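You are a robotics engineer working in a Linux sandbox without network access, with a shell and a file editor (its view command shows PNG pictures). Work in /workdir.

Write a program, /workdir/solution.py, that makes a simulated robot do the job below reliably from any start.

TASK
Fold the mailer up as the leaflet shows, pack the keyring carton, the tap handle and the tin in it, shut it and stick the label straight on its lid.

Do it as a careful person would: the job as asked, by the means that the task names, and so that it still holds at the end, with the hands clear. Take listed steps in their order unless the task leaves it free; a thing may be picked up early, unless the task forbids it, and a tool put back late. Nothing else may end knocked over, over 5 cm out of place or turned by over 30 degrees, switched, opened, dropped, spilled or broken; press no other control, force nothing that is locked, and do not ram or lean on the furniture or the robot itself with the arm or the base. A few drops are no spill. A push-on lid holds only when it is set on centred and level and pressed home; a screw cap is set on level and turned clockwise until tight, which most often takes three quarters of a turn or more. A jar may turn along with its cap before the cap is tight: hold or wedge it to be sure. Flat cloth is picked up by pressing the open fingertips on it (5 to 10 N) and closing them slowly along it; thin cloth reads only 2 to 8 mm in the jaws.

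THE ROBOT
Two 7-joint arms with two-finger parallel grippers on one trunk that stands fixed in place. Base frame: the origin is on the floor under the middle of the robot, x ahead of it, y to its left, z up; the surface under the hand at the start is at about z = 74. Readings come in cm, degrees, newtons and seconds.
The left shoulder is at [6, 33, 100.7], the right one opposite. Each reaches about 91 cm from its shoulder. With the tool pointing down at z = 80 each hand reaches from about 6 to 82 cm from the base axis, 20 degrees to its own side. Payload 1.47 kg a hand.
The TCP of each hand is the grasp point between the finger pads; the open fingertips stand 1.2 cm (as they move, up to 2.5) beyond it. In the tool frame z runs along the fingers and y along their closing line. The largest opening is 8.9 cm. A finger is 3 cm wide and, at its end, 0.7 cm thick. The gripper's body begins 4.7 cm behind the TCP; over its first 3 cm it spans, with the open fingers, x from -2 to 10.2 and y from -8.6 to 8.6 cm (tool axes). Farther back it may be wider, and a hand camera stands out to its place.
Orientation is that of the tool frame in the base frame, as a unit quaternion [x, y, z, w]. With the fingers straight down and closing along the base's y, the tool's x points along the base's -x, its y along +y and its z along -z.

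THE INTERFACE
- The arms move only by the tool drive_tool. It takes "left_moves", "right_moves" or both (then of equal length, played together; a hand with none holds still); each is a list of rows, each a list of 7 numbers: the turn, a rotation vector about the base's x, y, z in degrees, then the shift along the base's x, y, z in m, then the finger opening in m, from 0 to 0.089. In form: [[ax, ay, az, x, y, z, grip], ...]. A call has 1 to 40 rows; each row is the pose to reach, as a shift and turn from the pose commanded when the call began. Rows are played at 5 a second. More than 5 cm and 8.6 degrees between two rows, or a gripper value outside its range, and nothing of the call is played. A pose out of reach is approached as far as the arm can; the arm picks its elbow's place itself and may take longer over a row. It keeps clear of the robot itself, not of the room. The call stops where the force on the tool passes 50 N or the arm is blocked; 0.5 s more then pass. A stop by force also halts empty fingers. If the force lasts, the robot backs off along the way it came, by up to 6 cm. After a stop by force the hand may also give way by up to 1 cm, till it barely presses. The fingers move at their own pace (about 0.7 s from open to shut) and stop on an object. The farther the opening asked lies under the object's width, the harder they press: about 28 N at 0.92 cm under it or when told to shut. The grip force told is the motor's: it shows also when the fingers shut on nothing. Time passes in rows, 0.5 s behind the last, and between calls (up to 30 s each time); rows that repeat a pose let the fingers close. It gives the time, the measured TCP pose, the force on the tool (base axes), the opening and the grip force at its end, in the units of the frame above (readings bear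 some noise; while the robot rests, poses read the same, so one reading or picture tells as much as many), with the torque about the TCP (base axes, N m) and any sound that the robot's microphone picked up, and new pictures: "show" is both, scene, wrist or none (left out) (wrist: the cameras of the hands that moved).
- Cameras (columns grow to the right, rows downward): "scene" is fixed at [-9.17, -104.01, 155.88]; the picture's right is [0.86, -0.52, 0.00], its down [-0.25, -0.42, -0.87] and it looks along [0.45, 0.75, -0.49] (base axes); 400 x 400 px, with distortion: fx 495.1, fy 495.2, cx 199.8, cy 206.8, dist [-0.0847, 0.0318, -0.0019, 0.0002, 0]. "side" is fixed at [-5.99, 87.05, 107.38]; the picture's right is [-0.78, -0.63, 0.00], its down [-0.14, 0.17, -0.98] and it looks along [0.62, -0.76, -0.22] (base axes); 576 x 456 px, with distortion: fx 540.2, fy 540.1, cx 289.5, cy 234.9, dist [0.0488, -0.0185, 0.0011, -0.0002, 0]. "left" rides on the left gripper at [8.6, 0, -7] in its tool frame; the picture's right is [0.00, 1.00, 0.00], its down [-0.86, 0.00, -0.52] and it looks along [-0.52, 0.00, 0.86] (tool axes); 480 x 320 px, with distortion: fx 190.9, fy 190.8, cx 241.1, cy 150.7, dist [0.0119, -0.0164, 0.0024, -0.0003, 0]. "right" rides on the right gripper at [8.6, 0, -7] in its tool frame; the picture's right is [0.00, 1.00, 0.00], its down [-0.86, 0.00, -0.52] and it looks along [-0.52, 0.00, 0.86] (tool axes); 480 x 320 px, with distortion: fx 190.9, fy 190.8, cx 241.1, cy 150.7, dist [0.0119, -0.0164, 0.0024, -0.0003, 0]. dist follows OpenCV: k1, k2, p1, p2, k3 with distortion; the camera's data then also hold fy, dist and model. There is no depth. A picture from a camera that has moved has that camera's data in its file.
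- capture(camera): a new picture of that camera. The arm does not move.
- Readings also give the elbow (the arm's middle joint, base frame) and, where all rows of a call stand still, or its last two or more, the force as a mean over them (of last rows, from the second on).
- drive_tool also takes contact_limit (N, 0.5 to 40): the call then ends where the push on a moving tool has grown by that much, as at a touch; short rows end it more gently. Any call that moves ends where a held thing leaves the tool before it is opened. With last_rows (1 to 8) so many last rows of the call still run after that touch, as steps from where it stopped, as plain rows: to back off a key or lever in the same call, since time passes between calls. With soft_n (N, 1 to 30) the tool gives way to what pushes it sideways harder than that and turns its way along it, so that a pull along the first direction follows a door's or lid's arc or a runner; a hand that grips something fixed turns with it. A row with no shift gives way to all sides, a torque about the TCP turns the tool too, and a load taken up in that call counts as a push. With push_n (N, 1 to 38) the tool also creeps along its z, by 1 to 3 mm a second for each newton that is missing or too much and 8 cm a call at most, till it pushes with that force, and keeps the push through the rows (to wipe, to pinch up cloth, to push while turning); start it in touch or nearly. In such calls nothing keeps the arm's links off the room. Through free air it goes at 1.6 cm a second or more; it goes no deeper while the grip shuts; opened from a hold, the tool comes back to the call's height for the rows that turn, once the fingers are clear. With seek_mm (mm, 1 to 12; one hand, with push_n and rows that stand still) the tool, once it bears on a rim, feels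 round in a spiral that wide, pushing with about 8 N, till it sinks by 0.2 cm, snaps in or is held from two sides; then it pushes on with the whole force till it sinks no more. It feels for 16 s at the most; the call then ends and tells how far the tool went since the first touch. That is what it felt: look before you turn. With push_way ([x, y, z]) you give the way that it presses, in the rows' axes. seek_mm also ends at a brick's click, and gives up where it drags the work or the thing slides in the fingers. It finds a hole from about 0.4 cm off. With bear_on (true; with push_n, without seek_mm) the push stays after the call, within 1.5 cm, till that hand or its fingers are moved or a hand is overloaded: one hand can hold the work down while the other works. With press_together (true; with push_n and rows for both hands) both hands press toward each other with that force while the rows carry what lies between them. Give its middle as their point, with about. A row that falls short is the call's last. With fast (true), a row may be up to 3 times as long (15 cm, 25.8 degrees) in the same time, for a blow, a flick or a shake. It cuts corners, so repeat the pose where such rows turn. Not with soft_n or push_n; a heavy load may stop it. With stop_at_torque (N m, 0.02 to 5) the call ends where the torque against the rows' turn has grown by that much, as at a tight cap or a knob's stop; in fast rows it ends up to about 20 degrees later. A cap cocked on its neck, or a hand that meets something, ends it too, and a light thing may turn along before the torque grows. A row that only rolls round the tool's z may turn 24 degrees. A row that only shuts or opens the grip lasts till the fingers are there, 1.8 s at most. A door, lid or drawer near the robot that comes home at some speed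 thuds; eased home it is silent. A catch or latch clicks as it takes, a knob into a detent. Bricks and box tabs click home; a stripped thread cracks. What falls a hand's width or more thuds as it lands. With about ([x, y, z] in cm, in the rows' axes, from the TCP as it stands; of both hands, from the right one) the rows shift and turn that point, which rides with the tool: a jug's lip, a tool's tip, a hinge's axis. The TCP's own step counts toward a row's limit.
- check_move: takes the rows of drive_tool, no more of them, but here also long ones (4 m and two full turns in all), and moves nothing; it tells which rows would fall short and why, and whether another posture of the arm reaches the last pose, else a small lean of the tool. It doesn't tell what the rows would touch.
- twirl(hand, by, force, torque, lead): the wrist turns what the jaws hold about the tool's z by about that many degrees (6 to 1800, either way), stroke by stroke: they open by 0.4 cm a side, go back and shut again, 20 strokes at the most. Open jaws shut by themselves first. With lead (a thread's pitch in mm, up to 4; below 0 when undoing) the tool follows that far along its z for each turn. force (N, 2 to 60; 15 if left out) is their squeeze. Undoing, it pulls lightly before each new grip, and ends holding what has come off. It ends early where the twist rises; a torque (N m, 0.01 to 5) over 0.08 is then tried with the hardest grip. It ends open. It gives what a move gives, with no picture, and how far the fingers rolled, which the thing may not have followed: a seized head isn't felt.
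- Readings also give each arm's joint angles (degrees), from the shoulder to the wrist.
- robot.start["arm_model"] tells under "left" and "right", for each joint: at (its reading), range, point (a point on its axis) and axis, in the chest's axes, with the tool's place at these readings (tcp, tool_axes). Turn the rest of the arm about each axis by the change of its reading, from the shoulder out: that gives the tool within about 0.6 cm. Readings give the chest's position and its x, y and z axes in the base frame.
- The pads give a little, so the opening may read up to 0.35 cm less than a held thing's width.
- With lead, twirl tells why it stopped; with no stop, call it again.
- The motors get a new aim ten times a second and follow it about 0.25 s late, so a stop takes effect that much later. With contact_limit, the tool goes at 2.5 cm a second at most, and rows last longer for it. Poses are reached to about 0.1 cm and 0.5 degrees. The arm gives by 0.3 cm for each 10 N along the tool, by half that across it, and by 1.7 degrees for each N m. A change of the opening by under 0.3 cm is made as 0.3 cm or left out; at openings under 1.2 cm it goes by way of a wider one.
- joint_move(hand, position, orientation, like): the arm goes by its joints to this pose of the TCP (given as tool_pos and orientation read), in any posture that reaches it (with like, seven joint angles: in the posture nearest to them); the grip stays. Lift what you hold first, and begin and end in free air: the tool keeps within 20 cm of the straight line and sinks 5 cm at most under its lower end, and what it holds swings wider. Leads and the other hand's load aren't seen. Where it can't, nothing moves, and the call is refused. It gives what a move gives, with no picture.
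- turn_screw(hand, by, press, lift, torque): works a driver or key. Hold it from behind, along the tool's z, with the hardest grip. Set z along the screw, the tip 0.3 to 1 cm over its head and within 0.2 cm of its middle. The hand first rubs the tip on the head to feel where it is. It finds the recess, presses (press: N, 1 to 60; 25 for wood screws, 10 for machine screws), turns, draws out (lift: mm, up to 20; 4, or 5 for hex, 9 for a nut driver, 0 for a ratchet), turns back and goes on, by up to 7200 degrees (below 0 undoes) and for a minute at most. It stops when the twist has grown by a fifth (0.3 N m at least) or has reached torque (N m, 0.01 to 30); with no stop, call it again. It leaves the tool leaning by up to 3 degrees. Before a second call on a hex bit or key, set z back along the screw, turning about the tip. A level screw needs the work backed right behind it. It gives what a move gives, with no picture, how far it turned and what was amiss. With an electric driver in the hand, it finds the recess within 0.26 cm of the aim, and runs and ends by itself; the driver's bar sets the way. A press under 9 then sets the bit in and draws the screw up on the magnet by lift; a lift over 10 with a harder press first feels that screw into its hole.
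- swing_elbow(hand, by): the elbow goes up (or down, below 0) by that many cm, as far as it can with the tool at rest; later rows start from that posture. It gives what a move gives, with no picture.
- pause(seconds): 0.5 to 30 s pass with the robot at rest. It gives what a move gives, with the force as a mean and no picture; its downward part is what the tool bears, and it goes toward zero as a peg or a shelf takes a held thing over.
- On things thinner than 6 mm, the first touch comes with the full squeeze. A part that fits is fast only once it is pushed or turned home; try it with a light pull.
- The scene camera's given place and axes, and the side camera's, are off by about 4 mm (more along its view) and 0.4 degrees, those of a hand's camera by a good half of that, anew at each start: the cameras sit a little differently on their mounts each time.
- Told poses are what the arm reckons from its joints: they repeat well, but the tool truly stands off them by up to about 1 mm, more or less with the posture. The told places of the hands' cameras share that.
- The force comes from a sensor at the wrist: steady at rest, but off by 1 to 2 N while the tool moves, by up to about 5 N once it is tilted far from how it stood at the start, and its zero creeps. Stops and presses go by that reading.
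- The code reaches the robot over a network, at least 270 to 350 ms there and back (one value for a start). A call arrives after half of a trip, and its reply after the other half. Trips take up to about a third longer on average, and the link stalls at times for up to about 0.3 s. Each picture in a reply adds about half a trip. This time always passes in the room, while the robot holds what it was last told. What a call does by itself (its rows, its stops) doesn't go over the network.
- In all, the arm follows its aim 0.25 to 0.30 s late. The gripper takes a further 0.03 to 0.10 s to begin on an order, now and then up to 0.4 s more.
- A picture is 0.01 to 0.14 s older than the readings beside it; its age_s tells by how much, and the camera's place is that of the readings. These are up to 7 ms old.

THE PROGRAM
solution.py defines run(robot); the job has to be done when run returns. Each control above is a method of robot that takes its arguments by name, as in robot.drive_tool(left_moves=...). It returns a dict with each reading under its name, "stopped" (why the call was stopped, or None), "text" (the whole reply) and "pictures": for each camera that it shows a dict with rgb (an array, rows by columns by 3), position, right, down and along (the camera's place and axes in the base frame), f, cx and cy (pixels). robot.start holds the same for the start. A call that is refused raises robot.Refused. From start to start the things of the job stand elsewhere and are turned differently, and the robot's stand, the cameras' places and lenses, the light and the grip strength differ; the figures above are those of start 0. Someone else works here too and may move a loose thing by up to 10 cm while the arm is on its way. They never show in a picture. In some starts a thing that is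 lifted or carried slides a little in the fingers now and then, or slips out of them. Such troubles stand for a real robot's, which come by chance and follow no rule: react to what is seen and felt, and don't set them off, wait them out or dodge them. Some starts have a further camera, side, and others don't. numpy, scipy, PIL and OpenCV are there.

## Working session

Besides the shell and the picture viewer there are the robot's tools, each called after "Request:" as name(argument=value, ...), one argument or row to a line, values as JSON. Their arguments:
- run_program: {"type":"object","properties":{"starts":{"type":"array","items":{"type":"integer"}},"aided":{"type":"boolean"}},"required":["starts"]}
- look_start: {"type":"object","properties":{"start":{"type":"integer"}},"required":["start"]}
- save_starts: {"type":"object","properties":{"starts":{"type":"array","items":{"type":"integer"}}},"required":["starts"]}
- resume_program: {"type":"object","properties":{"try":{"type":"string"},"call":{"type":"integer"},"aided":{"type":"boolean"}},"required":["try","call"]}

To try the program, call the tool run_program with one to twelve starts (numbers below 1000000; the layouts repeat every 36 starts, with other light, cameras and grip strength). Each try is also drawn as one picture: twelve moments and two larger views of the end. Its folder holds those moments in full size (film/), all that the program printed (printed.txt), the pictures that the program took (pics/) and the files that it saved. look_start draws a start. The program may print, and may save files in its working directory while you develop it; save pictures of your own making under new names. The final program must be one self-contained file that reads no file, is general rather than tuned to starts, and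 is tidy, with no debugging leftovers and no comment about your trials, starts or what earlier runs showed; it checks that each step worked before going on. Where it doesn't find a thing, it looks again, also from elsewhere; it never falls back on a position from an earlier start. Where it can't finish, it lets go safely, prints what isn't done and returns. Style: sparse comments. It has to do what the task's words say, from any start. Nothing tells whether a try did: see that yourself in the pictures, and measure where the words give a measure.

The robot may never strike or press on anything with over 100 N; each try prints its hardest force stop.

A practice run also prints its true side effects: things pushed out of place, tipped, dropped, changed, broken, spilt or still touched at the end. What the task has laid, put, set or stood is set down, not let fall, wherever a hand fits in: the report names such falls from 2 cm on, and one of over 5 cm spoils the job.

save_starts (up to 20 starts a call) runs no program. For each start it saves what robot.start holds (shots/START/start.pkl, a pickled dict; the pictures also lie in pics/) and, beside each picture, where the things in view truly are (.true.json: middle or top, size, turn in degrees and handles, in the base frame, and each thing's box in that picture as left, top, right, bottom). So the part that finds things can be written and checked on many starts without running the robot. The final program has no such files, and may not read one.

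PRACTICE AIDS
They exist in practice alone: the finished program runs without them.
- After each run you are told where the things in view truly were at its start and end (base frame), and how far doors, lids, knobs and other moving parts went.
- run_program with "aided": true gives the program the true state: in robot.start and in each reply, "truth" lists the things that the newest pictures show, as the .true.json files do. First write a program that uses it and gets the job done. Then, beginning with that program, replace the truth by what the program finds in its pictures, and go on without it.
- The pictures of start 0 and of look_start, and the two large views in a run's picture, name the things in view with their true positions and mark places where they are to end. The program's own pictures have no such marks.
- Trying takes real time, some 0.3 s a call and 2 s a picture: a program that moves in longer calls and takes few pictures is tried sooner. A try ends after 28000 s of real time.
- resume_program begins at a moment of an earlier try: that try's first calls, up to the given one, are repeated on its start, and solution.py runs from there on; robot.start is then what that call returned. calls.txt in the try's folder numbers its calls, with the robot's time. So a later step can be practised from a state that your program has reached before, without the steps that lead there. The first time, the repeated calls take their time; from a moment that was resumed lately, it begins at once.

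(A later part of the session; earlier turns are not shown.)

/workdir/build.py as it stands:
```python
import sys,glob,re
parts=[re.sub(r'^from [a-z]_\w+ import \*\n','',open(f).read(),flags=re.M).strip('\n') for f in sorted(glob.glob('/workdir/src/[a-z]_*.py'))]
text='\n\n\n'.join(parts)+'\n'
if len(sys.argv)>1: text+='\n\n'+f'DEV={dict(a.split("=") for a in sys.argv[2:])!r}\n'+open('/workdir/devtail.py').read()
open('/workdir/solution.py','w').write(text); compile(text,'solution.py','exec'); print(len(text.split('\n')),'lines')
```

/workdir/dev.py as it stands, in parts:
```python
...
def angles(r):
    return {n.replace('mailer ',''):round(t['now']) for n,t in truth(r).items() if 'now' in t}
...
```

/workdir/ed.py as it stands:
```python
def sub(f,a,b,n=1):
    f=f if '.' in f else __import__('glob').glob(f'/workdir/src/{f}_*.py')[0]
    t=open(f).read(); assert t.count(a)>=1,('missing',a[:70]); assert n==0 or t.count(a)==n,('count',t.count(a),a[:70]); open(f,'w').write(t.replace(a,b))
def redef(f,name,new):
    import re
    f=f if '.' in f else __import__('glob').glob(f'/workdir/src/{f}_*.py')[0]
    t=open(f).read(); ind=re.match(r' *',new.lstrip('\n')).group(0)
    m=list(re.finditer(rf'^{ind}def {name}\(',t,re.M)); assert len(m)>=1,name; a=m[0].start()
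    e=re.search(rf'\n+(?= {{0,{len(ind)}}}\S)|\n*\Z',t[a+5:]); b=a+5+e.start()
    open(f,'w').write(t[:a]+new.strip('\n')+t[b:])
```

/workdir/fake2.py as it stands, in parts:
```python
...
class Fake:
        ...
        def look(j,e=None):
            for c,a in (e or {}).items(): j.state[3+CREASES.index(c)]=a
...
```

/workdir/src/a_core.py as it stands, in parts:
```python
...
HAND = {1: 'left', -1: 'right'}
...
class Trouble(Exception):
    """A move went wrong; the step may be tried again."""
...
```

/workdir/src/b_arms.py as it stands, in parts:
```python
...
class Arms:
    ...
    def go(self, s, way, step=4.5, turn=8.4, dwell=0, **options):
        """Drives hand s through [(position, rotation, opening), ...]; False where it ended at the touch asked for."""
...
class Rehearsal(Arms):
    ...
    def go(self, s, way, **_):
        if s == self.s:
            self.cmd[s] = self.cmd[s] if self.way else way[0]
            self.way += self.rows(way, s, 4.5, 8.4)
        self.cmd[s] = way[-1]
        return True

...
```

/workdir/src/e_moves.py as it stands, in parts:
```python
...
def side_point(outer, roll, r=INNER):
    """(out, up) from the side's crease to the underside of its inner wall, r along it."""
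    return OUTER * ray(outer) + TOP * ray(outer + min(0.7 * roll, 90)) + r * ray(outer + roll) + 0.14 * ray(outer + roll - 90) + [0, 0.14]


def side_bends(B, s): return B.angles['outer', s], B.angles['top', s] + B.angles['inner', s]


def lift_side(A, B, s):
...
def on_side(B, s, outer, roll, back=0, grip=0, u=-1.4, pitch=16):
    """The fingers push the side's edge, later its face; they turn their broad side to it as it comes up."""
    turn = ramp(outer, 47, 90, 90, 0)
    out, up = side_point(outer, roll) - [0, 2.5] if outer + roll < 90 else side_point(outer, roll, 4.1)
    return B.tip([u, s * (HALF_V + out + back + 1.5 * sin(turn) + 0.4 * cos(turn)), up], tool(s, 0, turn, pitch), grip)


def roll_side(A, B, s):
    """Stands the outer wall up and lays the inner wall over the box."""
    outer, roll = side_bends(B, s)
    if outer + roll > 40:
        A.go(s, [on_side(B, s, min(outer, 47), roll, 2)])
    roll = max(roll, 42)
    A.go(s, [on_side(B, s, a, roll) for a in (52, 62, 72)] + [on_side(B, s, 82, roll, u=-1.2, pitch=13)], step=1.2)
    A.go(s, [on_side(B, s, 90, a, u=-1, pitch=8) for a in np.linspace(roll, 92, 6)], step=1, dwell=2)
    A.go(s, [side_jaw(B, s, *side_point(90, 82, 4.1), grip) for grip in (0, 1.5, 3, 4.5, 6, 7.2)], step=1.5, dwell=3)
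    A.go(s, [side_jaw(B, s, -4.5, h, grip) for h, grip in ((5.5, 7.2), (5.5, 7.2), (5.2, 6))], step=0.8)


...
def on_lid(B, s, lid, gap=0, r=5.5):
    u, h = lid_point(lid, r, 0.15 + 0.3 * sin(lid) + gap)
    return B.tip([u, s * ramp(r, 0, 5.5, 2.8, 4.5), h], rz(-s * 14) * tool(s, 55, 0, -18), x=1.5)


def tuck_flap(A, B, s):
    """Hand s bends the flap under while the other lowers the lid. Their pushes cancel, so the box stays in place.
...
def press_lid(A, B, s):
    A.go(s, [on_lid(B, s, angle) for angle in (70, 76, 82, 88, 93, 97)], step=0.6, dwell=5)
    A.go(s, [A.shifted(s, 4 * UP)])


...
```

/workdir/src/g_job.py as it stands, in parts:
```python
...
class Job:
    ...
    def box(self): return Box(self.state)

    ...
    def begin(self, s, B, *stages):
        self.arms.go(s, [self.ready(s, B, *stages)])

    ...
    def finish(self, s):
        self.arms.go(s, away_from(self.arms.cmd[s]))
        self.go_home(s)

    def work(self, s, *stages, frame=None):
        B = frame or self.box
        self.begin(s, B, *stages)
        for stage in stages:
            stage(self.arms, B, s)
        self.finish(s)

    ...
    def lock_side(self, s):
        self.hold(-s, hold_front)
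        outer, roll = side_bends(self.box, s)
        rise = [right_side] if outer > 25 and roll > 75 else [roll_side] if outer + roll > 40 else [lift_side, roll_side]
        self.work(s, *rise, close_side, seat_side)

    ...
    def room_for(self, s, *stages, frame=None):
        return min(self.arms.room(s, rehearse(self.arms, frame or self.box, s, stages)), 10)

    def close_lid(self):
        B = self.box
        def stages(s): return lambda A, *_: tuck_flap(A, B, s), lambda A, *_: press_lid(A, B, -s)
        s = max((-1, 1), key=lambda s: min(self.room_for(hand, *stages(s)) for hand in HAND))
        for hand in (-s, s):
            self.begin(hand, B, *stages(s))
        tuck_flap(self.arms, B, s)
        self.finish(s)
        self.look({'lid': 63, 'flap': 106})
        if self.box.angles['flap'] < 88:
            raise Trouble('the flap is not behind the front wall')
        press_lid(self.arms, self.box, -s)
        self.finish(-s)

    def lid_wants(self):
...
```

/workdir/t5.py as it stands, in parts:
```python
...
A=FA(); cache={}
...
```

```bash
cd /workdir && python3 - <<'E'
from ed import *
sub('e',"""    if outer + roll > 40:
        A.go(s, [on_side(B, s, min(outer, 47), roll, 2)])
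    roll = max(roll, 42)
""","""    if side_raised(B, s):
        bends = np.linspace((min(outer, 47), roll), (47, max(roll, 42)), 5)
        A.go(s, [on_side(B, s, *bends[0], 2)] + [on_side(B, s, *bend) for bend in bends], step=1.2)
    roll = max(roll, 42)
""")
sub('e',"B.angles['top', s] + B.angles['inner', s]\n","B.angles['top', s] + B.angles['inner', s]\ndef side_raised(B, s): return side_point(*side_bends(B, s))[1] > 3.2\n")
sub('g',"[roll_side] if outer + roll > 40 else","[roll_side] if side_raised(self.box, s) else")
sub('e',"[on_lid(B, s, angle) for angle in (70, 76, 82, 88, 93, 97)], step=0.6","[on_lid(B, s, angle) for angle in np.linspace(B.angles['lid'] + 4, 96, 7)], step=0.6")
redef('g','close_lid','''    def close_lid(self):
        B = self.box
        def stages(s): return lambda A, *_: tuck_flap(A, B, s), lambda A, *_: press_lid(A, B, -s)
        s = max((-1, 1), key=lambda s: min(self.room_for(hand, *stages(s)) for hand in HAND))
        for hand in (-s, s):
            self.begin(hand, B, *stages(s))
        tuck_flap(self.arms, B, s)
        self.finish(s)
        self.look({'lid': 63, 'flap': 106})
        if self.box.angles['flap'] < 88:
            raise Trouble('the flap is not behind the front wall')
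        press_lid(self.arms, self.box, -s)
        self.finish(-s)
''')
sub('g',"""        def stages(s): return lambda A, *_: tuck_flap(A, B, s), lambda A, *_: press_lid(A, B, -s)
""","""        if B.angles['flap'] > 88 and B.angles['lid'] > 50:
            return self.work(max(HAND, key=lambda s: self.room_for(s, press_lid)), press_lid)

        def stages(s): return lambda A, *_: tuck_flap(A, B, s), lambda A, *_: press_lid(A, B, -s)
""")
sub('e',"np.linspace(B.angles['lid'] + 4, 96, 7)","np.linspace(max(B.angles['lid'], 52) + 4, 96, 7)")
E
python3 fake2.py 5; python3 build.py dev look=0 items=0 pics=1
```

```text
5 T799 jm16 cpu23 S (15, 0) {}
1924 lines
```

Request:
run_program(
  starts=[2,4,5,6,8,10,11,12,13,15,18,19],
  aided=true,
)

```text
start 2: the program ran to its end; ended at 763 s after 381 calls; force stops 4, the hardest at 68 N; side effects: none; picture: runs/065_start2/film.png
truly, at the start (base frame, cm): mailer middle [40.0, 12.0, 74.1], turned -119.0 degrees; keyring carton middle [64.0, 29.5, 74.8], turned -45.0 degrees; mailer inside top [40.4, 11.8, 74.3], turned -119.0 degrees; tap handle middle [33.8, 48.0, 74.9], turned -89.0 degrees; tin middle [57.4, 48.0, 74.9], turned -148.0 degrees; label middle [50.1, -28.0, 81.6], turned -70.0 degrees; mailer left inner wall middle [49.7, 29.7, 74.1], turned to -0.0 degrees (shut 90.0, open 0.0); mailer left wall top middle [47.9, 26.5, 74.1], turned to -0.0 degrees (shut 90.0, open 0.0); mailer left front ear middle [38.0, 26.0, 74.1], turned to -0.0 degrees (shut 90.0, open 0.0); mailer left outer wall middle [46.1, 23.2, 74.1], turned to -0.0 degrees (shut 90.0, open 0.0); mailer right back ear middle [42.0, -1.9, 74.1], turned to 0.0 degrees (shut 90.0, open 0.0); mailer right lid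 wing middle [49.7, -5.5, 74.1], turned to 0.0 degrees (shut 90.0, open 0.0); mailer back wall middle [47.5, 7.9, 74.1], turned to -0.0 degrees (shut 90.0, open 0.0); mailer lid middle [54.9, 3.9, 74.1], turned to -0.0 degrees (shut 90.0, open 0.0); mailer right outer wall middle [33.9, 0.9, 74.1], turned to -0.0 degrees (shut 90.0, open 0.0); mailer left back ear middle [52.8, 17.9, 74.1], turned to 0.0 degrees (shut 90.0, open 0.0)
truly, at the end (base frame, cm): mailer middle [46.2, 15.7, 74.1], turned -91.0 degrees; keyring carton middle [46.8, 15.7, 75.1], turned -2.0 degrees; mailer inside top [46.6, 15.7, 74.3], turned -91.0 degrees; tap handle middle [33.8, 48.0, 74.9], turned -89.0 degrees; tin middle [57.4, 48.0, 74.9], turned -148.0 degrees; label middle [50.1, -28.0, 81.6], turned -70.0 degrees; mailer right lid wing middle [51.2, 4.9, 85.9], turned to 0.1 degrees (shut 90.0, open 0.0); mailer left lid wing middle [51.7, 26.3, 85.9], turned to 1.0 degrees (shut 90.0, open 0.0); mailer right wall top middle [46.0, 6.7, 80.9], turned to 93.6 degrees (shut 90.0, open 0.0); mailer left wall top middle [46.4, 24.8, 80.9], turned to 94.3 degrees (shut 90.0, open 0.0); mailer right front ear middle [43.1, 6.8, 77.4], turned to 89.5 degrees (shut 90.0, open 0.0); mailer left front ear middle [43.5, 24.8, 77.4], turned to 89.5 degrees (shut 90.0, open 0.0); mailer tuck flap middle [51.5, 15.6, 94.0], turned to -0.5 degrees (shut 90.0, open 0.0); mailer right outer wall middle [46.0, 6.4, 77.6], turned to 89.6 degrees (shut 90.0, open 0.0); mailer left outer wall middle [46.5, 25.1, 77.6], turned to 89.6 degrees (shut 90.0, open 0.0); mailer right inner wall middle [46.1, 7.1, 77.6], turned to 85.8 degrees (shut 90.0, open 0.0)
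truly, parts that move: mailer left inner wall turns from 90 (shut) to 0 (open) degrees: -0 at the start, -0 to 109.4 on the way, 85.1 at the end; mailer left wall top turns from 90 (shut) to 0 (open) degrees: -0 at the start, -0.8 to 99 on the way, 94.3 at the end; mailer left front ear turns from 90 (shut) to 0 (open) degrees: -0 at the start, -0 to 167.4 on the way, 89.5 at the end; mailer left outer wall turns from 90 (shut) to 0 (open) degrees: -0 at the start, -0 to 90.4 on the way, 89.6 at the end; mailer right back ear turns from 90 (shut) to 0 (open) degrees: 0 at the start, -69.6 to 157.4 on the way, 89.4 at the end; mailer right lid wing turns from 90 (shut) to 0 (open) degrees: 0 at the start, 0 to 0.1 on the way, 0.1 at the end; mailer back wall turns from 90 (shut) to 0 (open) degrees: -0 at the start, -0 to 159.9 on the way, 89.3 at the end; mailer lid turns from 90 (shut) to 0 (open) degrees: -0 at the start, -0 to 10.2 on the way, 0.6 at the end
763 Stopped, because stopped in row 11 (right hand): the force on the tool passed its limit at 68 N (the readings are from after the stop) (hand on the other arm); the commanded pose is now the measur

start 4: the program ran to its end; ended at 997 s after 474 calls; force stops 0; side effects: none; picture: runs/065_start4/film.png
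truly, at the start (base frame, cm): mailer middle [51.0, -1.1, 74.1], turned -79.0 degrees; keyring carton middle [61.1, 38.3, 74.8], turned 94.0 degrees; mailer inside top [51.4, -1.0, 74.3], turned -79.0 degrees; tap handle middle [48.4, 38.0, 74.9], turned -110.0 degrees; tin middle [35.4, 27.7, 74.9], turned 90.0 degrees; label middle [54.0, -37.0, 81.6], turned -78.0 degrees; mailer left inner wall middle [47.3, 18.7, 74.1], turned to -0.0 degrees (shut 90.0, open 0.0); mailer left wall top middle [48.0, 15.2, 74.1], turned to -0.0 degrees (shut 90.0, open 0.0); mailer left outer wall middle [48.6, 11.5, 74.1], turned to -0.0 degrees (shut 90.0, open 0.0); mailer front wall middle [42.6, -2.6, 74.1], turned to 0.0 degrees (shut 90.0, open 0.0); mailer left front ear middle [40.7, 8.5, 74.1], turned to -0.0 degrees (shut 90.0, open 0.0); mailer left back ear middle [57.2, 11.6, 74.1], turned to 0.0 degrees (shut 90.0, open 0.0); mailer right front ear middle [44.8, -13.7, 74.1], turned to -0.0 degrees (shut 90.0, open 0.0); mailer right outer wall middle [53.4, -13.6, 74.1], turned to -0.0 degrees (shut 90.0, open 0.0); mailer left lid wing middle [65.6, 12.6, 74.1], turned to 0.0 degrees (shut 90.0, open 0.0); mailer right wall top middle [54.1, -17.3, 74.1], turned to -0.0 degrees (shut 90.0, open 0.0)
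truly, at the end (base frame, cm): mailer middle [48.6, 7.1, 74.1], turned -88.0 degrees; keyring carton middle [49.3, 6.3, 75.1], turned 2.0 degrees; mailer inside top [49.0, 7.1, 74.3], turned -88.0 degrees; tap handle middle [48.0, 7.1, 78.7], turned -93.0 degrees; tin middle [48.3, 6.5, 76.9], turned 94.0 degrees; label middle [49.2, 4.9, 80.9], turned -88.0 degrees; mailer left wall top middle [48.3, 16.1, 80.9], turned to 93.6 degrees (shut 90.0, open 0.0); mailer right wall top middle [49.0, -1.9, 80.9], turned to 92.1 degrees (shut 90.0, open 0.0); mailer left front ear middle [45.3, 16.0, 77.4], turned to 89.5 degrees (shut 90.0, open 0.0); mailer right front ear middle [46.1, -2.0, 77.4], turned to 89.5 degrees (shut 90.0, open 0.0); mailer left outer wall middle [48.2, 16.4, 77.6], turned to 89.6 degrees (shut 90.0, open 0.0); mailer left lid wing middle [48.5, 15.1, 78.2], turned to 94.9 degrees (shut 90.0, open 0.0); mailer left inner wall middle [48.3, 15.7, 77.6], turned to 85.8 degrees (shut 90.0, open 0.0); mailer right outer wall middle [49.0, -2.2, 77.6], turned to 89.6 degrees (shut 90.0, open 0.0); mailer right lid wing middle [49.1, -1.1, 78.2], turned to 90.6 degrees (shut 90.0, open 0.0); mailer right inner wall middle [49.0, -1.5, 77.6], turned to 87.3 degrees (shut 90.0, open 0.0)
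truly, parts that move: mailer left inner wall turns from 90 (shut) to 0 (open) degrees: -0 at the start, -0 to 110.2 on the way, 85.8 at the end; mailer left wall top turns from 90 (shut) to 0 (open) degrees: -0 at the start, -1.1 to 99 on the way, 93.6 at the end; mailer left outer wall turns from 90 (shut) to 0 (open) degrees: -0 at the start, -0 to 90.4 on the way, 89.6 at the end; mailer front wall turns from 90 (shut) to 0 (open) degrees: 0 at the start, 0 to 131.7 on the way, 89.3 at the end; mailer left front ear turns from 90 (shut) to 0 (open) degrees: -0 at the start, -0 to 172 on the way, 89.5 at the end; mailer left back ear turns from 90 (shut) to 0 (open) degrees: 0 at the start, -78.8 to 164.7 on the way, 89.5 at the end; mailer right front ear turns from 90 (shut) to 0 (open) degrees: -0 at the start, -0 to 168.7 on the way, 89.5 at the end; mailer right outer wall turns from 90 (shut) to 0 (open) degrees: -0 at the start, -0.2 to 90.4 on the way, 89.6 at the end
997 The mailer is packed, shut and labelled.

start 5: the program ran to its end; ended at 1072 s after 529 calls; force stops 3, the hardest at 50 N; side effects: none; picture: runs/065_start5/film.png
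truly, at the start (base frame, cm): mailer middle [53.9, 9.0, 74.1], turned -95.0 degrees; keyring carton middle [45.1, 40.4, 74.8], turned -98.0 degrees; mailer inside top [54.3, 9.0, 74.3], turned -95.0 degrees; tap handle middle [36.4, 26.4, 74.9], turned -68.0 degrees; tin middle [56.5, 41.8, 74.9], turned 4.0 degrees; label middle [60.4, -17.9, 81.6], turned -102.0 degrees; mailer right outer wall middle [52.8, -3.7, 74.1], turned to -0.0 degrees (shut 90.0, open 0.0); mailer right wall top middle [52.5, -7.4, 74.1], turned to -0.0 degrees (shut 90.0, open 0.0); mailer right back ear middle [61.3, -2.9, 74.1], turned to 0.0 degrees (shut 90.0, open 0.0); mailer right front ear middle [44.5, -1.5, 74.1], turned to -0.0 degrees (shut 90.0, open 0.0); mailer right inner wall middle [52.1, -11.0, 74.1], turned to -0.0 degrees (shut 90.0, open 0.0); mailer back wall middle [62.4, 8.3, 74.1], turned to -0.0 degrees (shut 90.0, open 0.0); mailer front wall middle [45.4, 9.8, 74.1], turned to 0.0 degrees (shut 90.0, open 0.0); mailer right lid wing middle [69.8, -3.1, 74.1], turned to 0.0 degrees (shut 90.0, open 0.0); label feeder middle [66.4, -19.2, 77.7], turned -102.0 degrees; mailer left front ear middle [46.5, 21.0, 74.1], turned to -0.0 degrees (shut 90.0, open 0.0)
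truly, at the end (base frame, cm): mailer middle [45.1, 3.2, 74.1], turned -95.0 degrees; keyring carton middle [45.7, 3.2, 75.1], turned 175.0 degrees; mailer inside top [45.5, 3.2, 74.3], turned -95.0 degrees; tap handle middle [41.7, 2.0, 77.8], turned -93.0 degrees; tin middle [45.3, 3.6, 76.9], turned 6.0 degrees; label middle [45.2, 1.4, 80.9], turned -96.0 degrees; mailer right wall top middle [44.3, -5.8, 80.9], turned to 92.4 degrees (shut 90.0, open 0.0); mailer left wall top middle [45.9, 12.2, 80.9], turned to 93.6 degrees (shut 90.0, open 0.0); mailer right front ear middle [41.4, -5.5, 77.4], turned to 89.5 degrees (shut 90.0, open 0.0); mailer left front ear middle [43.0, 12.5, 77.4], turned to 89.5 degrees (shut 90.0, open 0.0); mailer right outer wall middle [44.3, -6.1, 77.6], turned to 89.6 degrees (shut 90.0, open 0.0); mailer left outer wall middle [46.0, 12.5, 77.6], turned to 89.6 degrees (shut 90.0, open 0.0); mailer right lid wing middle [44.6, -5.0, 78.2], turned to 89.5 degrees (shut 90.0, open 0.0); mailer left lid wing middle [46.0, 11.2, 78.2], turned to 94.1 degrees (shut 90.0, open 0.0); mailer right inner wall middle [44.3, -5.4, 77.6], turned to 87.0 degrees (shut 90.0, open 0.0); mailer left inner wall middle [45.9, 11.8, 77.6], turned to 85.8 degrees (shut 90.0, open 0.0)
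truly, parts that move: mailer right outer wall turns from 90 (shut) to 0 (open) degrees: -0 at the start, -0.9 to 90.4 on the way, 89.6 at the end; mailer right wall top turns from 90 (shut) to 0 (open) degrees: -0 at the start, -1 to 99.1 on the way, 92.4 at the end; mailer right back ear turns from 90 (shut) to 0 (open) degrees: 0 at the start, -57.7 to 164.1 on the way, 89.5 at the end; mailer right front ear turns from 90 (shut) to 0 (open) degrees: -0 at the start, -0 to 168.9 on the way, 89.5 at the end; mailer right inner wall turns from 90 (shut) to 0 (open) degrees: -0 at the start, -0 to 108.7 on the way, 87 at the end; mailer back wall turns from 90 (shut) to 0 (open) degrees: -0 at the start, -0 to 156.1 on the way, 91.1 at the end; mailer front wall turns from 90 (shut) to 0 (open) degrees: 0 at the start, 0 to 132.4 on the way, 89.3 at the end; mailer right lid wing turns from 90 (shut) to 0 (open) degrees: 0 at the start, 0 to 170.9 on the way, 89.5 at the end
1072 The mailer is packed, shut and labelled.

start 6: the program ran to its end; ended at 1074 s after 513 calls; force stops 1, the hardest at 50 N; side effects: none; picture: runs/065_start6/film.png
truly, at the start (base frame, cm): mailer middle [55.8, -6.6, 74.1], turned -59.0 degrees; keyring carton middle [67.0, 23.9, 74.8], turned 77.0 degrees; mailer inside top [56.2, -6.3, 74.3], turned -59.0 degrees; tap handle middle [55.5, 22.9, 74.9], turned 61.0 degrees; tin middle [81.8, 26.1, 74.9], turned 96.0 degrees; label middle [71.0, -33.9, 81.6], turned -89.0 degrees; mailer front wall middle [48.6, -11.0, 74.1], turned to 0.0 degrees (shut 90.0, open 0.0); mailer left inner wall middle [45.4, 10.6, 74.1], turned to -0.0 degrees (shut 90.0, open 0.0); mailer right front ear middle [54.5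, -20.5, 74.1], turned to -0.0 degrees (shut 90.0, open 0.0); mailer left wall top middle [47.3, 7.5, 74.1], turned to -0.0 degrees (shut 90.0, open 0.0); mailer left front ear middle [42.8, -1.3, 74.1], turned to -0.0 degrees (shut 90.0, open 0.0); mailer left outer wall middle [49.2, 4.3, 74.1], turned to -0.0 degrees (shut 90.0, open 0.0); mailer right outer wall middle [62.5, -17.4, 74.1], turned to -0.0 degrees (shut 90.0, open 0.0); mailer left back ear middle [57.2, 7.4, 74.1], turned to 0.0 degrees (shut 90.0, open 0.0); mailer right wall top middle [64.4, -20.6, 74.1], turned to -0.0 degrees (shut 90.0, open 0.0); mailer right inner wall middle [66.3, -23.7, 74.1], turned to -0.0 degrees (shut 90.0, open 0.0)
truly, at the end (base frame, cm): mailer middle [49.8, 7.8, 74.1], turned -84.0 degrees; keyring carton middle [50.2, 8.1, 75.1], turned 6.0 degrees; mailer inside top [50.1, 7.9, 74.3], turned -84.0 degrees; tap handle middle [48.1, 7.7, 78.7], turned -97.0 degrees; tin middle [49.4, 7.9, 76.9], turned 77.0 degrees; label middle [50.0, 5.9, 80.9], turned -84.0 degrees; mailer right wall top middle [50.7, -1.1, 80.9], turned to 92.1 degrees (shut 90.0, open 0.0); mailer left wall top middle [48.8, 16.8, 80.9], turned to 92.7 degrees (shut 90.0, open 0.0); mailer right front ear middle [47.8, -1.4, 77.4], turned to 89.4 degrees (shut 90.0, open 0.0); mailer left front ear middle [45.9, 16.5, 77.4], turned to 89.5 degrees (shut 90.0, open 0.0); mailer right outer wall middle [50.8, -1.5, 77.6], turned to 89.6 degrees (shut 90.0, open 0.0); mailer right lid wing middle [50.8, -0.2, 78.2], turned to 91.4 degrees (shut 90.0, open 0.0); mailer left outer wall middle [48.8, 17.1, 77.6], turned to 89.6 degrees (shut 90.0, open 0.0); mailer right inner wall middle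 [50.7, -0.8, 77.6], turned to 87.3 degrees (shut 90.0, open 0.0); mailer left lid wing middle [49.1, 16.0, 78.2], turned to 90.1 degrees (shut 90.0, open 0.0); mailer left inner wall middle [48.8, 16.4, 77.6], turned to 86.7 degrees (shut 90.0, open 0.0)
truly, parts that move: mailer front wall turns from 90 (shut) to 0 (open) degrees: 0 at the start, 0 to 128.8 on the way, 89.3 at the end; mailer left inner wall turns from 90 (shut) to 0 (open) degrees: -0 at the start, -0 to 109 on the way, 86.7 at the end; mailer right front ear turns from 90 (shut) to 0 (open) degrees: -0 at the start, -0 to 172 on the way, 89.4 at the end; mailer left wall top turns from 90 (shut) to 0 (open) degrees: -0 at the start, -0.9 to 98.9 on the way, 92.7 at the end; mailer left front ear turns from 90 (shut) to 0 (open) degrees: -0 at the start, -0 to 172 on the way, 89.5 at the end; mailer left outer wall turns from 90 (shut) to 0 (open) degrees: -0 at the start, -0.1 to 90.4 on the way, 89.6 at the end; mailer right outer wall turns from 90 (shut) to 0 (open) degrees: -0 at the start, -0.6 to 90.4 on the way, 89.6 at the end; mailer left back ear turns from 90 (shut) to 0 (open) degrees: 0 at the start, -70 to 164.8 on the way, 89.5 at the end
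1074 The mailer is packed, shut and labelled.

start 8: the program ran to its end; ended at 1000 s after 491 calls; force stops 1, the hardest at 51 N; side effects: none; picture: runs/065_start8/film.png
truly, at the start (base frame, cm): mailer middle [52.8, 5.1, 74.1], turned -121.0 degrees; keyring carton middle [45.3, 33.2, 74.8], turned 26.0 degrees; mailer inside top [53.2, 4.9, 74.3], turned -121.0 degrees; tap handle middle [35.3, 21.1, 74.9], turned 70.0 degrees; tin middle [55.1, 40.8, 74.9], turned -163.0 degrees; label middle [63.2, -29.9, 81.6], turned -125.0 degrees; mailer right inner wall middle [42.5, -12.1, 74.1], turned to -0.0 degrees (shut 90.0, open 0.0); mailer right wall top middle [44.4, -9.0, 74.1], turned to -0.0 degrees (shut 90.0, open 0.0); mailer right outer wall middle [46.3, -5.8, 74.1], turned to -0.0 degrees (shut 90.0, open 0.0); mailer right back ear middle [54.3, -8.8, 74.1], turned to 0.0 degrees (shut 90.0, open 0.0); mailer right front ear middle [39.9, -0.2, 74.1], turned to -0.0 degrees (shut 90.0, open 0.0); mailer right lid wing middle [61.9, -12.7, 74.1], turned to 0.0 degrees (shut 90.0, open 0.0); mailer back wall middle [60.2, 0.8, 74.1], turned to -0.0 degrees (shut 90.0, open 0.0); mailer front wall middle [45.5, 9.5, 74.1], turned to 0.0 degrees (shut 90.0, open 0.0); mailer lid middle [67.4, -3.5, 74.1], turned to -0.0 degrees (shut 90.0, open 0.0); mailer left front ear middle [51.4, 19.1, 74.1], turned to -0.0 degrees (shut 90.0, open 0.0)
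truly, at the end (base frame, cm): mailer middle [43.1, 0.4, 74.1], turned -87.0 degrees; keyring carton middle [43.5, 0.0, 75.1], turned 3.0 degrees; mailer inside top [43.5, 0.5, 74.3], turned -87.0 degrees; tap handle middle [42.0, -0.3, 78.7], turned 85.0 degrees; tin middle [42.7, 0.3, 76.9], turned -156.0 degrees; label middle [43.5, -1.4, 80.9], turned -86.0 degrees; mailer left wall top middle [42.6, 9.5, 80.9], turned to 93.2 degrees (shut 90.0, open 0.0); mailer right wall top middle [43.7, -8.6, 80.9], turned to 92.7 degrees (shut 90.0, open 0.0); mailer left front ear middle [39.7, 9.3, 77.4], turned to 89.5 degrees (shut 90.0, open 0.0); mailer right front ear middle [40.7, -8.7, 77.4], turned to 89.5 degrees (shut 90.0, open 0.0); mailer left outer wall middle [42.6, 9.8, 77.6], turned to 89.6 degrees (shut 90.0, open 0.0); mailer left lid wing middle [42.9, 8.5, 78.2], turned to 92.4 degrees (shut 90.0, open 0.0); mailer right outer wall middle [43.7, -8.9, 77.6], turned to 89.6 degrees (shut 90.0, open 0.0); mailer left inner wall middle [42.6, 9.1, 77.6], turned to 86.2 degrees (shut 90.0, open 0.0); mailer right lid wing middle [43.8, -7.7, 78.2], turned to 91.2 degrees (shut 90.0, open 0.0); mailer right inner wall middle [43.6, -8.2, 77.6], turned to 86.7 degrees (shut 90.0, open 0.0)
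truly, parts that move: mailer right inner wall turns from 90 (shut) to 0 (open) degrees: -0 at the start, -0 to 110 on the way, 86.7 at the end; mailer right wall top turns from 90 (shut) to 0 (open) degrees: -0 at the start, -1 to 99.2 on the way, 92.7 at the end; mailer right outer wall turns from 90 (shut) to 0 (open) degrees: -0 at the start, -1 to 90.4 on the way, 89.6 at the end; mailer right back ear turns from 90 (shut) to 0 (open) degrees: 0 at the start, -68.4 to 160.7 on the way, 89.5 at the end; mailer right front ear turns from 90 (shut) to 0 (open) degrees: -0 at the start, -0 to 169.1 on the way, 89.5 at the end; mailer right lid wing turns from 90 (shut) to 0 (open) degrees: 0 at the start, 0 to 165.4 on the way, 91.2 at the end; mailer back wall turns from 90 (shut) to 0 (open) degrees: -0 at the start, -0 to 159.5 on the way, 91.1 at the end; mailer front wall turns from 90 (shut) to 0 (open) degrees: 0 at the start, 0 to 133.2 on the way, 89.3 at the end
1000 The mailer is packed, shut and labelled.

start 10: the program ran to its end; ended at 1086 s after 525 calls; force stops 2, the hardest at 50 N; side effects: none; picture: runs/065_start10/film.png
truly, at the start (base frame, cm): mailer middle [40.2, 6.9, 74.1], turned -119.0 degrees; keyring carton middle [59.7, 43.7, 74.8], turned 33.0 degrees; mailer inside top [40.5, 6.7, 74.3], turned -119.0 degrees; tap handle middle [65.8, 30.8, 74.9], turned -15.0 degrees; tin middle [34.0, 43.7, 74.9], turned 114.0 degrees; label middle [51.2, -27.4, 81.6], turned -65.0 degrees; mailer back wall middle [47.7, 2.8, 74.1], turned to -0.0 degrees (shut 90.0, open 0.0); mailer lid middle [55.1, -1.2, 74.1], turned to -0.0 degrees (shut 90.0, open 0.0); mailer right lid wing middle [49.9, -10.5, 74.1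], turned to 0.0 degrees (shut 90.0, open 0.0); mailer right back ear middle [42.2, -7.0, 74.1], turned to 0.0 degrees (shut 90.0, open 0.0); mailer tuck flap middle [62.1, -5.0, 74.1], turned to -0.0 degrees (shut 90.0, open 0.0); mailer left lid wing middle [60.1, 8.3, 74.1], turned to 0.0 degrees (shut 90.0, open 0.0); mailer left back ear middle [53.0, 12.8, 74.1], turned to 0.0 degrees (shut 90.0, open 0.0); mailer right outer wall middle [34.1, -4.3, 74.1], turned to -0.0 degrees (shut 90.0, open 0.0); mailer left outer wall middle [46.3, 18.1, 74.1], turned to -0.0 degrees (shut 90.0, open 0.0); mailer right wall top middle [32.3, -7.6, 74.1], turned to -0.0 degrees (shut 90.0, open 0.0)
truly, at the end (base frame, cm): mailer middle [44.4, 16.0, 74.1], turned -94.0 degrees; keyring carton middle [44.7, 16.1, 75.1], turned -5.0 degrees; mailer inside top [44.8, 16.0, 74.3], turned -94.0 degrees; tap handle middle [43.5, 16.0, 78.7], turned -98.0 degrees; tin middle [43.8, 16.2, 76.9], turned 23.0 degrees; label middle [44.5, 14.0, 80.9], turned -94.0 degrees; mailer right wall top middle [43.7, 7.0, 80.9], turned to 91.9 degrees (shut 90.0, open 0.0); mailer left wall top middle [45.1, 25.0, 80.9], turned to 93.4 degrees (shut 90.0, open 0.0); mailer right front ear middle [40.8, 7.2, 77.4], turned to 89.5 degrees (shut 90.0, open 0.0); mailer left front ear middle [42.2, 25.2, 77.4], turned to 89.5 degrees (shut 90.0, open 0.0); mailer left outer wall middle [45.1, 25.3, 77.6], turned to 89.6 degrees (shut 90.0, open 0.0); mailer right outer wall middle [43.7, 6.7, 77.6], turned to 89.6 degrees (shut 90.0, open 0.0); mailer left lid wing middle [45.2, 24.1, 78.2], turned to 90.0 degrees (shut 90.0, open 0.0); mailer right lid wing middle [44.0, 8.0, 78.2], turned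 to 94.7 degrees (shut 90.0, open 0.0); mailer right inner wall middle [43.8, 7.4, 77.6], turned to 87.5 degrees (shut 90.0, open 0.0); mailer left inner wall middle [45.1, 24.6, 77.6], turned to 86.0 degrees (shut 90.0, open 0.0)
truly, parts that move: mailer back wall turns from 90 (shut) to 0 (open) degrees: -0 at the start, -0 to 155.9 on the way, 91.1 at the end; mailer lid turns from 90 (shut) to 0 (open) degrees: -0 at the start, -4 to 91.5 on the way, 91.5 at the end; mailer right lid wing turns from 90 (shut) to 0 (open) degrees: 0 at the start, 0 to 169.9 on the way, 94.7 at the end; mailer right back ear turns from 90 (shut) to 0 (open) degrees: 0 at the start, -57 to 162.6 on the way, 89.5 at the end; mailer tuck flap turns from 90 (shut) to 0 (open) degrees: -0 at the start, -0 to 116.6 on the way, 88.1 at the end; mailer left lid wing turns from 90 (shut) to 0 (open) degrees: 0 at the start, 0 to 164.3 on the way, 90 at the end; mailer left back ear turns from 90 (shut) to 0 (open) degrees: 0 at the start, -53.2 to 162.5 on the way, 89.5 at the end; mailer right outer wall turns from 90 (shut) to 0 (open) degrees: -0 at the start, -0.8 to 90.4 on the way, 89.6 at the end
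1085 The mailer is packed, shut and labelled.

start 11: the program ran to its end; ended at 1162 s after 568 calls; force stops 5, the hardest at 50 N; side effects: none; picture: runs/065_start11/film.png
truly, at the start (base frame, cm): mailer middle [41.1, 7.0, 74.1], turned -99.0 degrees; keyring carton middle [61.5, 28.3, 74.8], turned -3.0 degrees; mailer inside top [41.5, 6.9, 74.3], turned -99.0 degrees; tap handle middle [46.3, 40.0, 74.9], turned 150.0 degrees; tin middle [46.9, 51.6, 74.9], turned 59.0 degrees; label middle [51.4, -24.9, 81.6], turned -122.0 degrees; mailer right outer wall middle [39.2, -5.6, 74.1], turned to -0.0 degrees (shut 90.0, open 0.0); mailer right wall top middle [38.6, -9.3, 74.1], turned to -0.0 degrees (shut 90.0, open 0.0); mailer right front ear middle [31.1, -2.8, 74.1], turned to -0.0 degrees (shut 90.0, open 0.0); mailer right inner wall middle [38.1, -12.9, 74.1], turned to -0.0 degrees (shut 90.0, open 0.0); mailer right back ear middle [47.7, -5.4, 74.1], turned to 0.0 degrees (shut 90.0, open 0.0); mailer front wall middle [32.7, 8.3, 74.1], turned to 0.0 degrees (shut 90.0, open 0.0); mailer back wall middle [49.6, 5.7, 74.1], turned to -0.0 degrees (shut 90.0, open 0.0); mailer right lid wing middle [56.2, -6.1, 74.1], turned to 0.0 degrees (shut 90.0, open 0.0); mailer left inner wall middle [44.2, 26.9, 74.1], turned to -0.0 degrees (shut 90.0, open 0.0); mailer lid middle [57.9, 4.4, 74.1], turned to -0.0 degrees (shut 90.0, open 0.0)
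truly, at the end (base frame, cm): mailer middle [46.5, 12.5, 74.1], turned -93.0 degrees; keyring carton middle [47.1, 12.6, 75.1], turned -3.0 degrees; mailer inside top [46.9, 12.5, 74.3], turned -93.0 degrees; tap handle middle [46.1, 12.0, 78.7], turned 87.0 degrees; tin middle [46.0, 12.9, 76.9], turned 61.0 degrees; label middle [46.5, 10.7, 80.9], turned -92.0 degrees; mailer left wall top middle [46.9, 21.6, 80.9], turned to 93.6 degrees (shut 90.0, open 0.0); mailer right wall top middle [46.1, 3.5, 80.9], turned to 91.6 degrees (shut 90.0, open 0.0); mailer left front ear middle [44.0, 21.7, 77.4], turned to 89.5 degrees (shut 90.0, open 0.0); mailer right front ear middle [43.2, 3.7, 77.4], turned to 89.5 degrees (shut 90.0, open 0.0); mailer left outer wall middle [46.9, 21.9, 77.6], turned to 89.6 degrees (shut 90.0, open 0.0); mailer right outer wall middle [46.1, 3.2, 77.6], turned to 89.6 degrees (shut 90.0, open 0.0); mailer left lid wing middle [47.1, 20.7, 78.2], turned to 91.1 degrees (shut 90.0, open 0.0); mailer right lid wing middle [46.4, 4.5, 78.2], turned to 93.0 degrees (shut 90.0, open 0.0); mailer left inner wall middle [46.9, 21.2, 77.6], turned to 85.8 degrees (shut 90.0, open 0.0); mailer right inner wall middle [46.1, 3.9, 77.6], turned to 87.8 degrees (shut 90.0, open 0.0)
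truly, parts that move: mailer right outer wall turns from 90 (shut) to 0 (open) degrees: -0 at the start, -0.8 to 90.4 on the way, 89.6 at the end; mailer right wall top turns from 90 (shut) to 0 (open) degrees: -0 at the start, -1 to 99.2 on the way, 91.6 at the end; mailer right front ear turns from 90 (shut) to 0 (open) degrees: -0 at the start, -0 to 169.8 on the way, 89.5 at the end; mailer right inner wall turns from 90 (shut) to 0 (open) degrees: -0 at the start, -0 to 108.6 on the way, 87.8 at the end; mailer right back ear turns from 90 (shut) to 0 (open) degrees: 0 at the start, -66.7 to 161.1 on the way, 89.5 at the end; mailer front wall turns from 90 (shut) to 0 (open) degrees: 0 at the start, 0 to 130.1 on the way, 89.3 at the end; mailer back wall turns from 90 (shut) to 0 (open) degrees: -0 at the start, -0 to 159 on the way, 91.1 at the end; mailer right lid wing turns from 90 (shut) to 0 (open) degrees: 0 at the start, 0 to 169 on the way, 93 at the end
1162 The mailer is packed, shut and labelled.

start 12: the program ran to its end; ended at 1260 s after 621 calls; force stops 1, the hardest at 50 N; side effects: none; picture: runs/065_start12/film.png
truly, at the start (base frame, cm): mailer middle [49.4, -3.7, 74.1], turned -103.0 degrees; keyring carton middle [63.5, 31.7, 74.8], turned 89.0 degrees; mailer inside top [49.8, -3.8, 74.3], turned -103.0 degrees; tap handle middle [31.6, 21.3, 74.9], turned -103.0 degrees; tin middle [49.2, 30.5, 74.9], turned -37.0 degrees; label middle [44.8, -36.4, 81.6], turned -104.0 degrees; mailer right outer wall middle [46.4, -16.1, 74.1], turned to -0.0 degrees (shut 90.0, open 0.0); mailer right front ear middle [38.6, -12.7, 74.1], turned to -0.0 degrees (shut 90.0, open 0.0); mailer front wall middle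 [41.1, -1.7, 74.1], turned to 0.0 degrees (shut 90.0, open 0.0); mailer right wall top middle [45.6, -19.7, 74.1], turned to -0.0 degrees (shut 90.0, open 0.0); mailer right back ear middle [54.9, -16.6, 74.1], turned to 0.0 degrees (shut 90.0, open 0.0); mailer left inner wall middle [54.0, 15.9, 74.1], turned to -0.0 degrees (shut 90.0, open 0.0); mailer back wall middle [57.7, -5.6, 74.1], turned to -0.0 degrees (shut 90.0, open 0.0); mailer right inner wall middle [44.7, -23.2, 74.1], turned to -0.0 degrees (shut 90.0, open 0.0); mailer left wall top middle [53.2, 12.4, 74.1], turned to -0.0 degrees (shut 90.0, open 0.0); mailer left front ear middle [43.8, 9.2, 74.1], turned to -0.0 degrees (shut 90.0, open 0.0)
truly, at the end (base frame, cm): mailer middle [47.4, 5.5, 74.1], turned -111.0 degrees; keyring carton middle [48.2, 5.4, 75.1], turned -20.0 degrees; mailer inside top [47.8, 5.3, 74.3], turned -111.0 degrees; tap handle middle [46.4, 5.9, 78.7], turned -117.0 degrees; tin middle [47.5, 5.7, 76.9], turned -56.0 degrees; label middle [47.0, 3.7, 80.9], turned -109.0 degrees; mailer left wall top middle [50.6, 13.9, 80.9], turned to 92.3 degrees (shut 90.0, open 0.0); mailer right wall top middle [44.3, -3.0, 80.9], turned to 92.4 degrees (shut 90.0, open 0.0); mailer left front ear middle [47.9, 14.9, 77.4], turned to 89.5 degrees (shut 90.0, open 0.0); mailer right front ear middle [41.5, -1.9, 77.4], turned to 89.5 degrees (shut 90.0, open 0.0); mailer left outer wall middle [50.7, 14.2, 77.6], turned to 89.6 degrees (shut 90.0, open 0.0); mailer right outer wall middle [44.2, -3.3, 77.6], turned to 89.6 degrees (shut 90.0, open 0.0); mailer left lid wing middle [50.5, 13.0, 78.2], turned to 91.5 degrees (shut 90.0, open 0.0); mailer right lid wing middle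 [44.8, -2.2, 78.2], turned to 91.9 degrees (shut 90.0, open 0.0); mailer left inner wall middle [50.5, 13.6, 77.6], turned to 87.1 degrees (shut 90.0, open 0.0); mailer right inner wall middle [44.4, -2.6, 77.6], turned to 87.0 degrees (shut 90.0, open 0.0)
truly, parts that move: mailer right outer wall turns from 90 (shut) to 0 (open) degrees: -0 at the start, -0 to 90.4 on the way, 89.6 at the end; mailer right front ear turns from 90 (shut) to 0 (open) degrees: -0 at the start, -0 to 168 on the way, 89.5 at the end; mailer front wall turns from 90 (shut) to 0 (open) degrees: 0 at the start, 0 to 132.3 on the way, 89.3 at the end; mailer right wall top turns from 90 (shut) to 0 (open) degrees: -0 at the start, -0.9 to 99.2 on the way, 92.4 at the end; mailer right back ear turns from 90 (shut) to 0 (open) degrees: 0 at the start, -52.9 to 167.4 on the way, 89.5 at the end; mailer left inner wall turns from 90 (shut) to 0 (open) degrees: -0 at the start, -0 to 109 on the way, 87.1 at the end; mailer back wall turns from 90 (shut) to 0 (open) degrees: -0 at the start, -0 to 155.4 on the way, 91.1 at the end; mailer right inner wall turns from 90 (shut) to 0 (open) degrees: -0 at the start, -0 to 109.3 on the way, 87 at the end
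1260 The mailer is packed, shut and labelled.

start 13: the program ran to its end; ended at 88 s after 51 calls; force stops 0; side effects: none; picture: runs/065_start13/film.png
truly, at the start (base frame, cm): mailer middle [51.9, -17.2, 74.1], turned -89.0 degrees; keyring carton middle [78.0, 8.1, 74.8], turned 130.0 degrees; mailer inside top [52.3, -17.2, 74.3], turned -89.0 degrees; tap handle middle [62.8, 6.7, 74.9], turned -32.0 degrees; tin middle [71.9, 27.9, 74.9], turned -97.0 degrees; label middle [65.7, -47.6, 81.6], turned -94.0 degrees; mailer front wall middle [43.4, -17.4, 74.1], turned to -0.0 degrees (shut 90.0, open 0.0); mailer right front ear middle [43.8, -28.6, 74.1], turned to -0.0 degrees (shut 90.0, open 0.0); mailer right outer wall middle [52.2, -29.9, 74.1], turned to -0.0 degrees (shut 90.0, open 0.0); mailer left front ear middle [43.3, -6.1, 74.1], turned to -0.0 degrees (shut 90.0, open 0.0); mailer right wall top middle [52.3, -33.7, 74.1], turned to -0.0 degrees (shut 90.0, open 0.0); mailer right inner wall middle [52.4, -37.3, 74.1], turned to -0.0 degrees (shut 90.0, open 0.0); mailer back wall middle [60.5, -17.0, 74.1], turned to -0.0 degrees (shut 90.0, open 0.0); mailer left outer wall middle [51.7, -4.4, 74.1], turned to -0.0 degrees (shut 90.0, open 0.0); mailer right back ear middle [60.6, -28.3, 74.1], turned to 0.0 degrees (shut 90.0, open 0.0); mailer left wall top middle [51.6, -0.7, 74.1], turned to -0.0 degrees (shut 90.0, open 0.0)
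truly, at the end (base frame, cm): mailer middle [51.9, -17.2, 74.1], turned -89.0 degrees; keyring carton middle [78.0, 8.1, 74.8], turned 130.0 degrees; mailer inside top [52.3, -17.2, 74.3], turned -89.0 degrees; tap handle middle [62.8, 6.7, 74.9], turned -32.0 degrees; tin middle [66.6, 28.4, 74.9], turned -97.0 degrees; label middle [65.7, -47.6, 81.6], turned -94.0 degrees; mailer right outer wall middle [52.2, -29.9, 74.1], turned to -0.0 degrees (shut 90.0, open 0.0); mailer right wall top middle [52.3, -33.7, 74.1], turned to -0.0 degrees (shut 90.0, open 0.0); mailer right front ear middle [43.8, -28.6, 74.1], turned to -0.0 degrees (shut 90.0, open 0.0); mailer right back ear middle [60.6, -28.3, 74.1], turned to 0.0 degrees (shut 90.0, open 0.0); mailer right inner wall middle [52.4, -37.3, 74.1], turned to -0.0 degrees (shut 90.0, open 0.0); mailer front wall middle [43.4, -17.4, 74.1], turned to -0.0 degrees (shut 90.0, open 0.0); mailer back wall middle [60.5, -17.0, 74.1], turned to -0.0 degrees (shut 90.0, open 0.0); mailer right lid wing middle [69.1, -27.5, 74.1], turned to 0.0 degrees (shut 90.0, open 0.0); mailer lid middle [68.9, -16.8, 74.1], turned to -0.0 degrees (shut 90.0, open 0.0); mailer left outer wall middle [51.7, -4.4, 74.1], turned to -0.0 degrees (shut 90.0, open 0.0)
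truly, parts that move: mailer front wall turns from 90 (shut) to 0 (open) degrees: -0 at the start, -0 to -0 on the way, -0 at the end; mailer right front ear turns from 90 (shut) to 0 (open) degrees: -0 at the start, -0 to -0 on the way, -0 at the end; mailer right outer wall turns from 90 (shut) to 0 (open) degrees: -0 at the start, -0 to -0 on the way, -0 at the end; mailer left front ear turns from 90 (shut) to 0 (open) degrees: -0 at the start, -0 to -0 on the way, -0 at the end; mailer right wall top turns from 90 (shut) to 0 (open) degrees: -0 at the start, -0 to -0 on the way, -0 at the end; mailer right inner wall turns from 90 (shut) to 0 (open) degrees: -0 at the start, -0 to -0 on the way, -0 at the end; mailer back wall turns from 90 (shut) to 0 (open) degrees: -0 at the start, -0 to -0 on the way, -0 at the end; mailer left outer wall turns from 90 (shut) to 0 (open) degrees: -0 at the start, -0 to -0 on the way, -0 at the end
88 Stopped, because the keyring carton wasn't found. Not done: folding the mailer, packing, shutting the lid, labelling.

start 15: the program ran to its end; ended at 1063 s after 501 calls; force stops 1, the hardest at 50 N; side effects: none; picture: runs/065_start15/film.png
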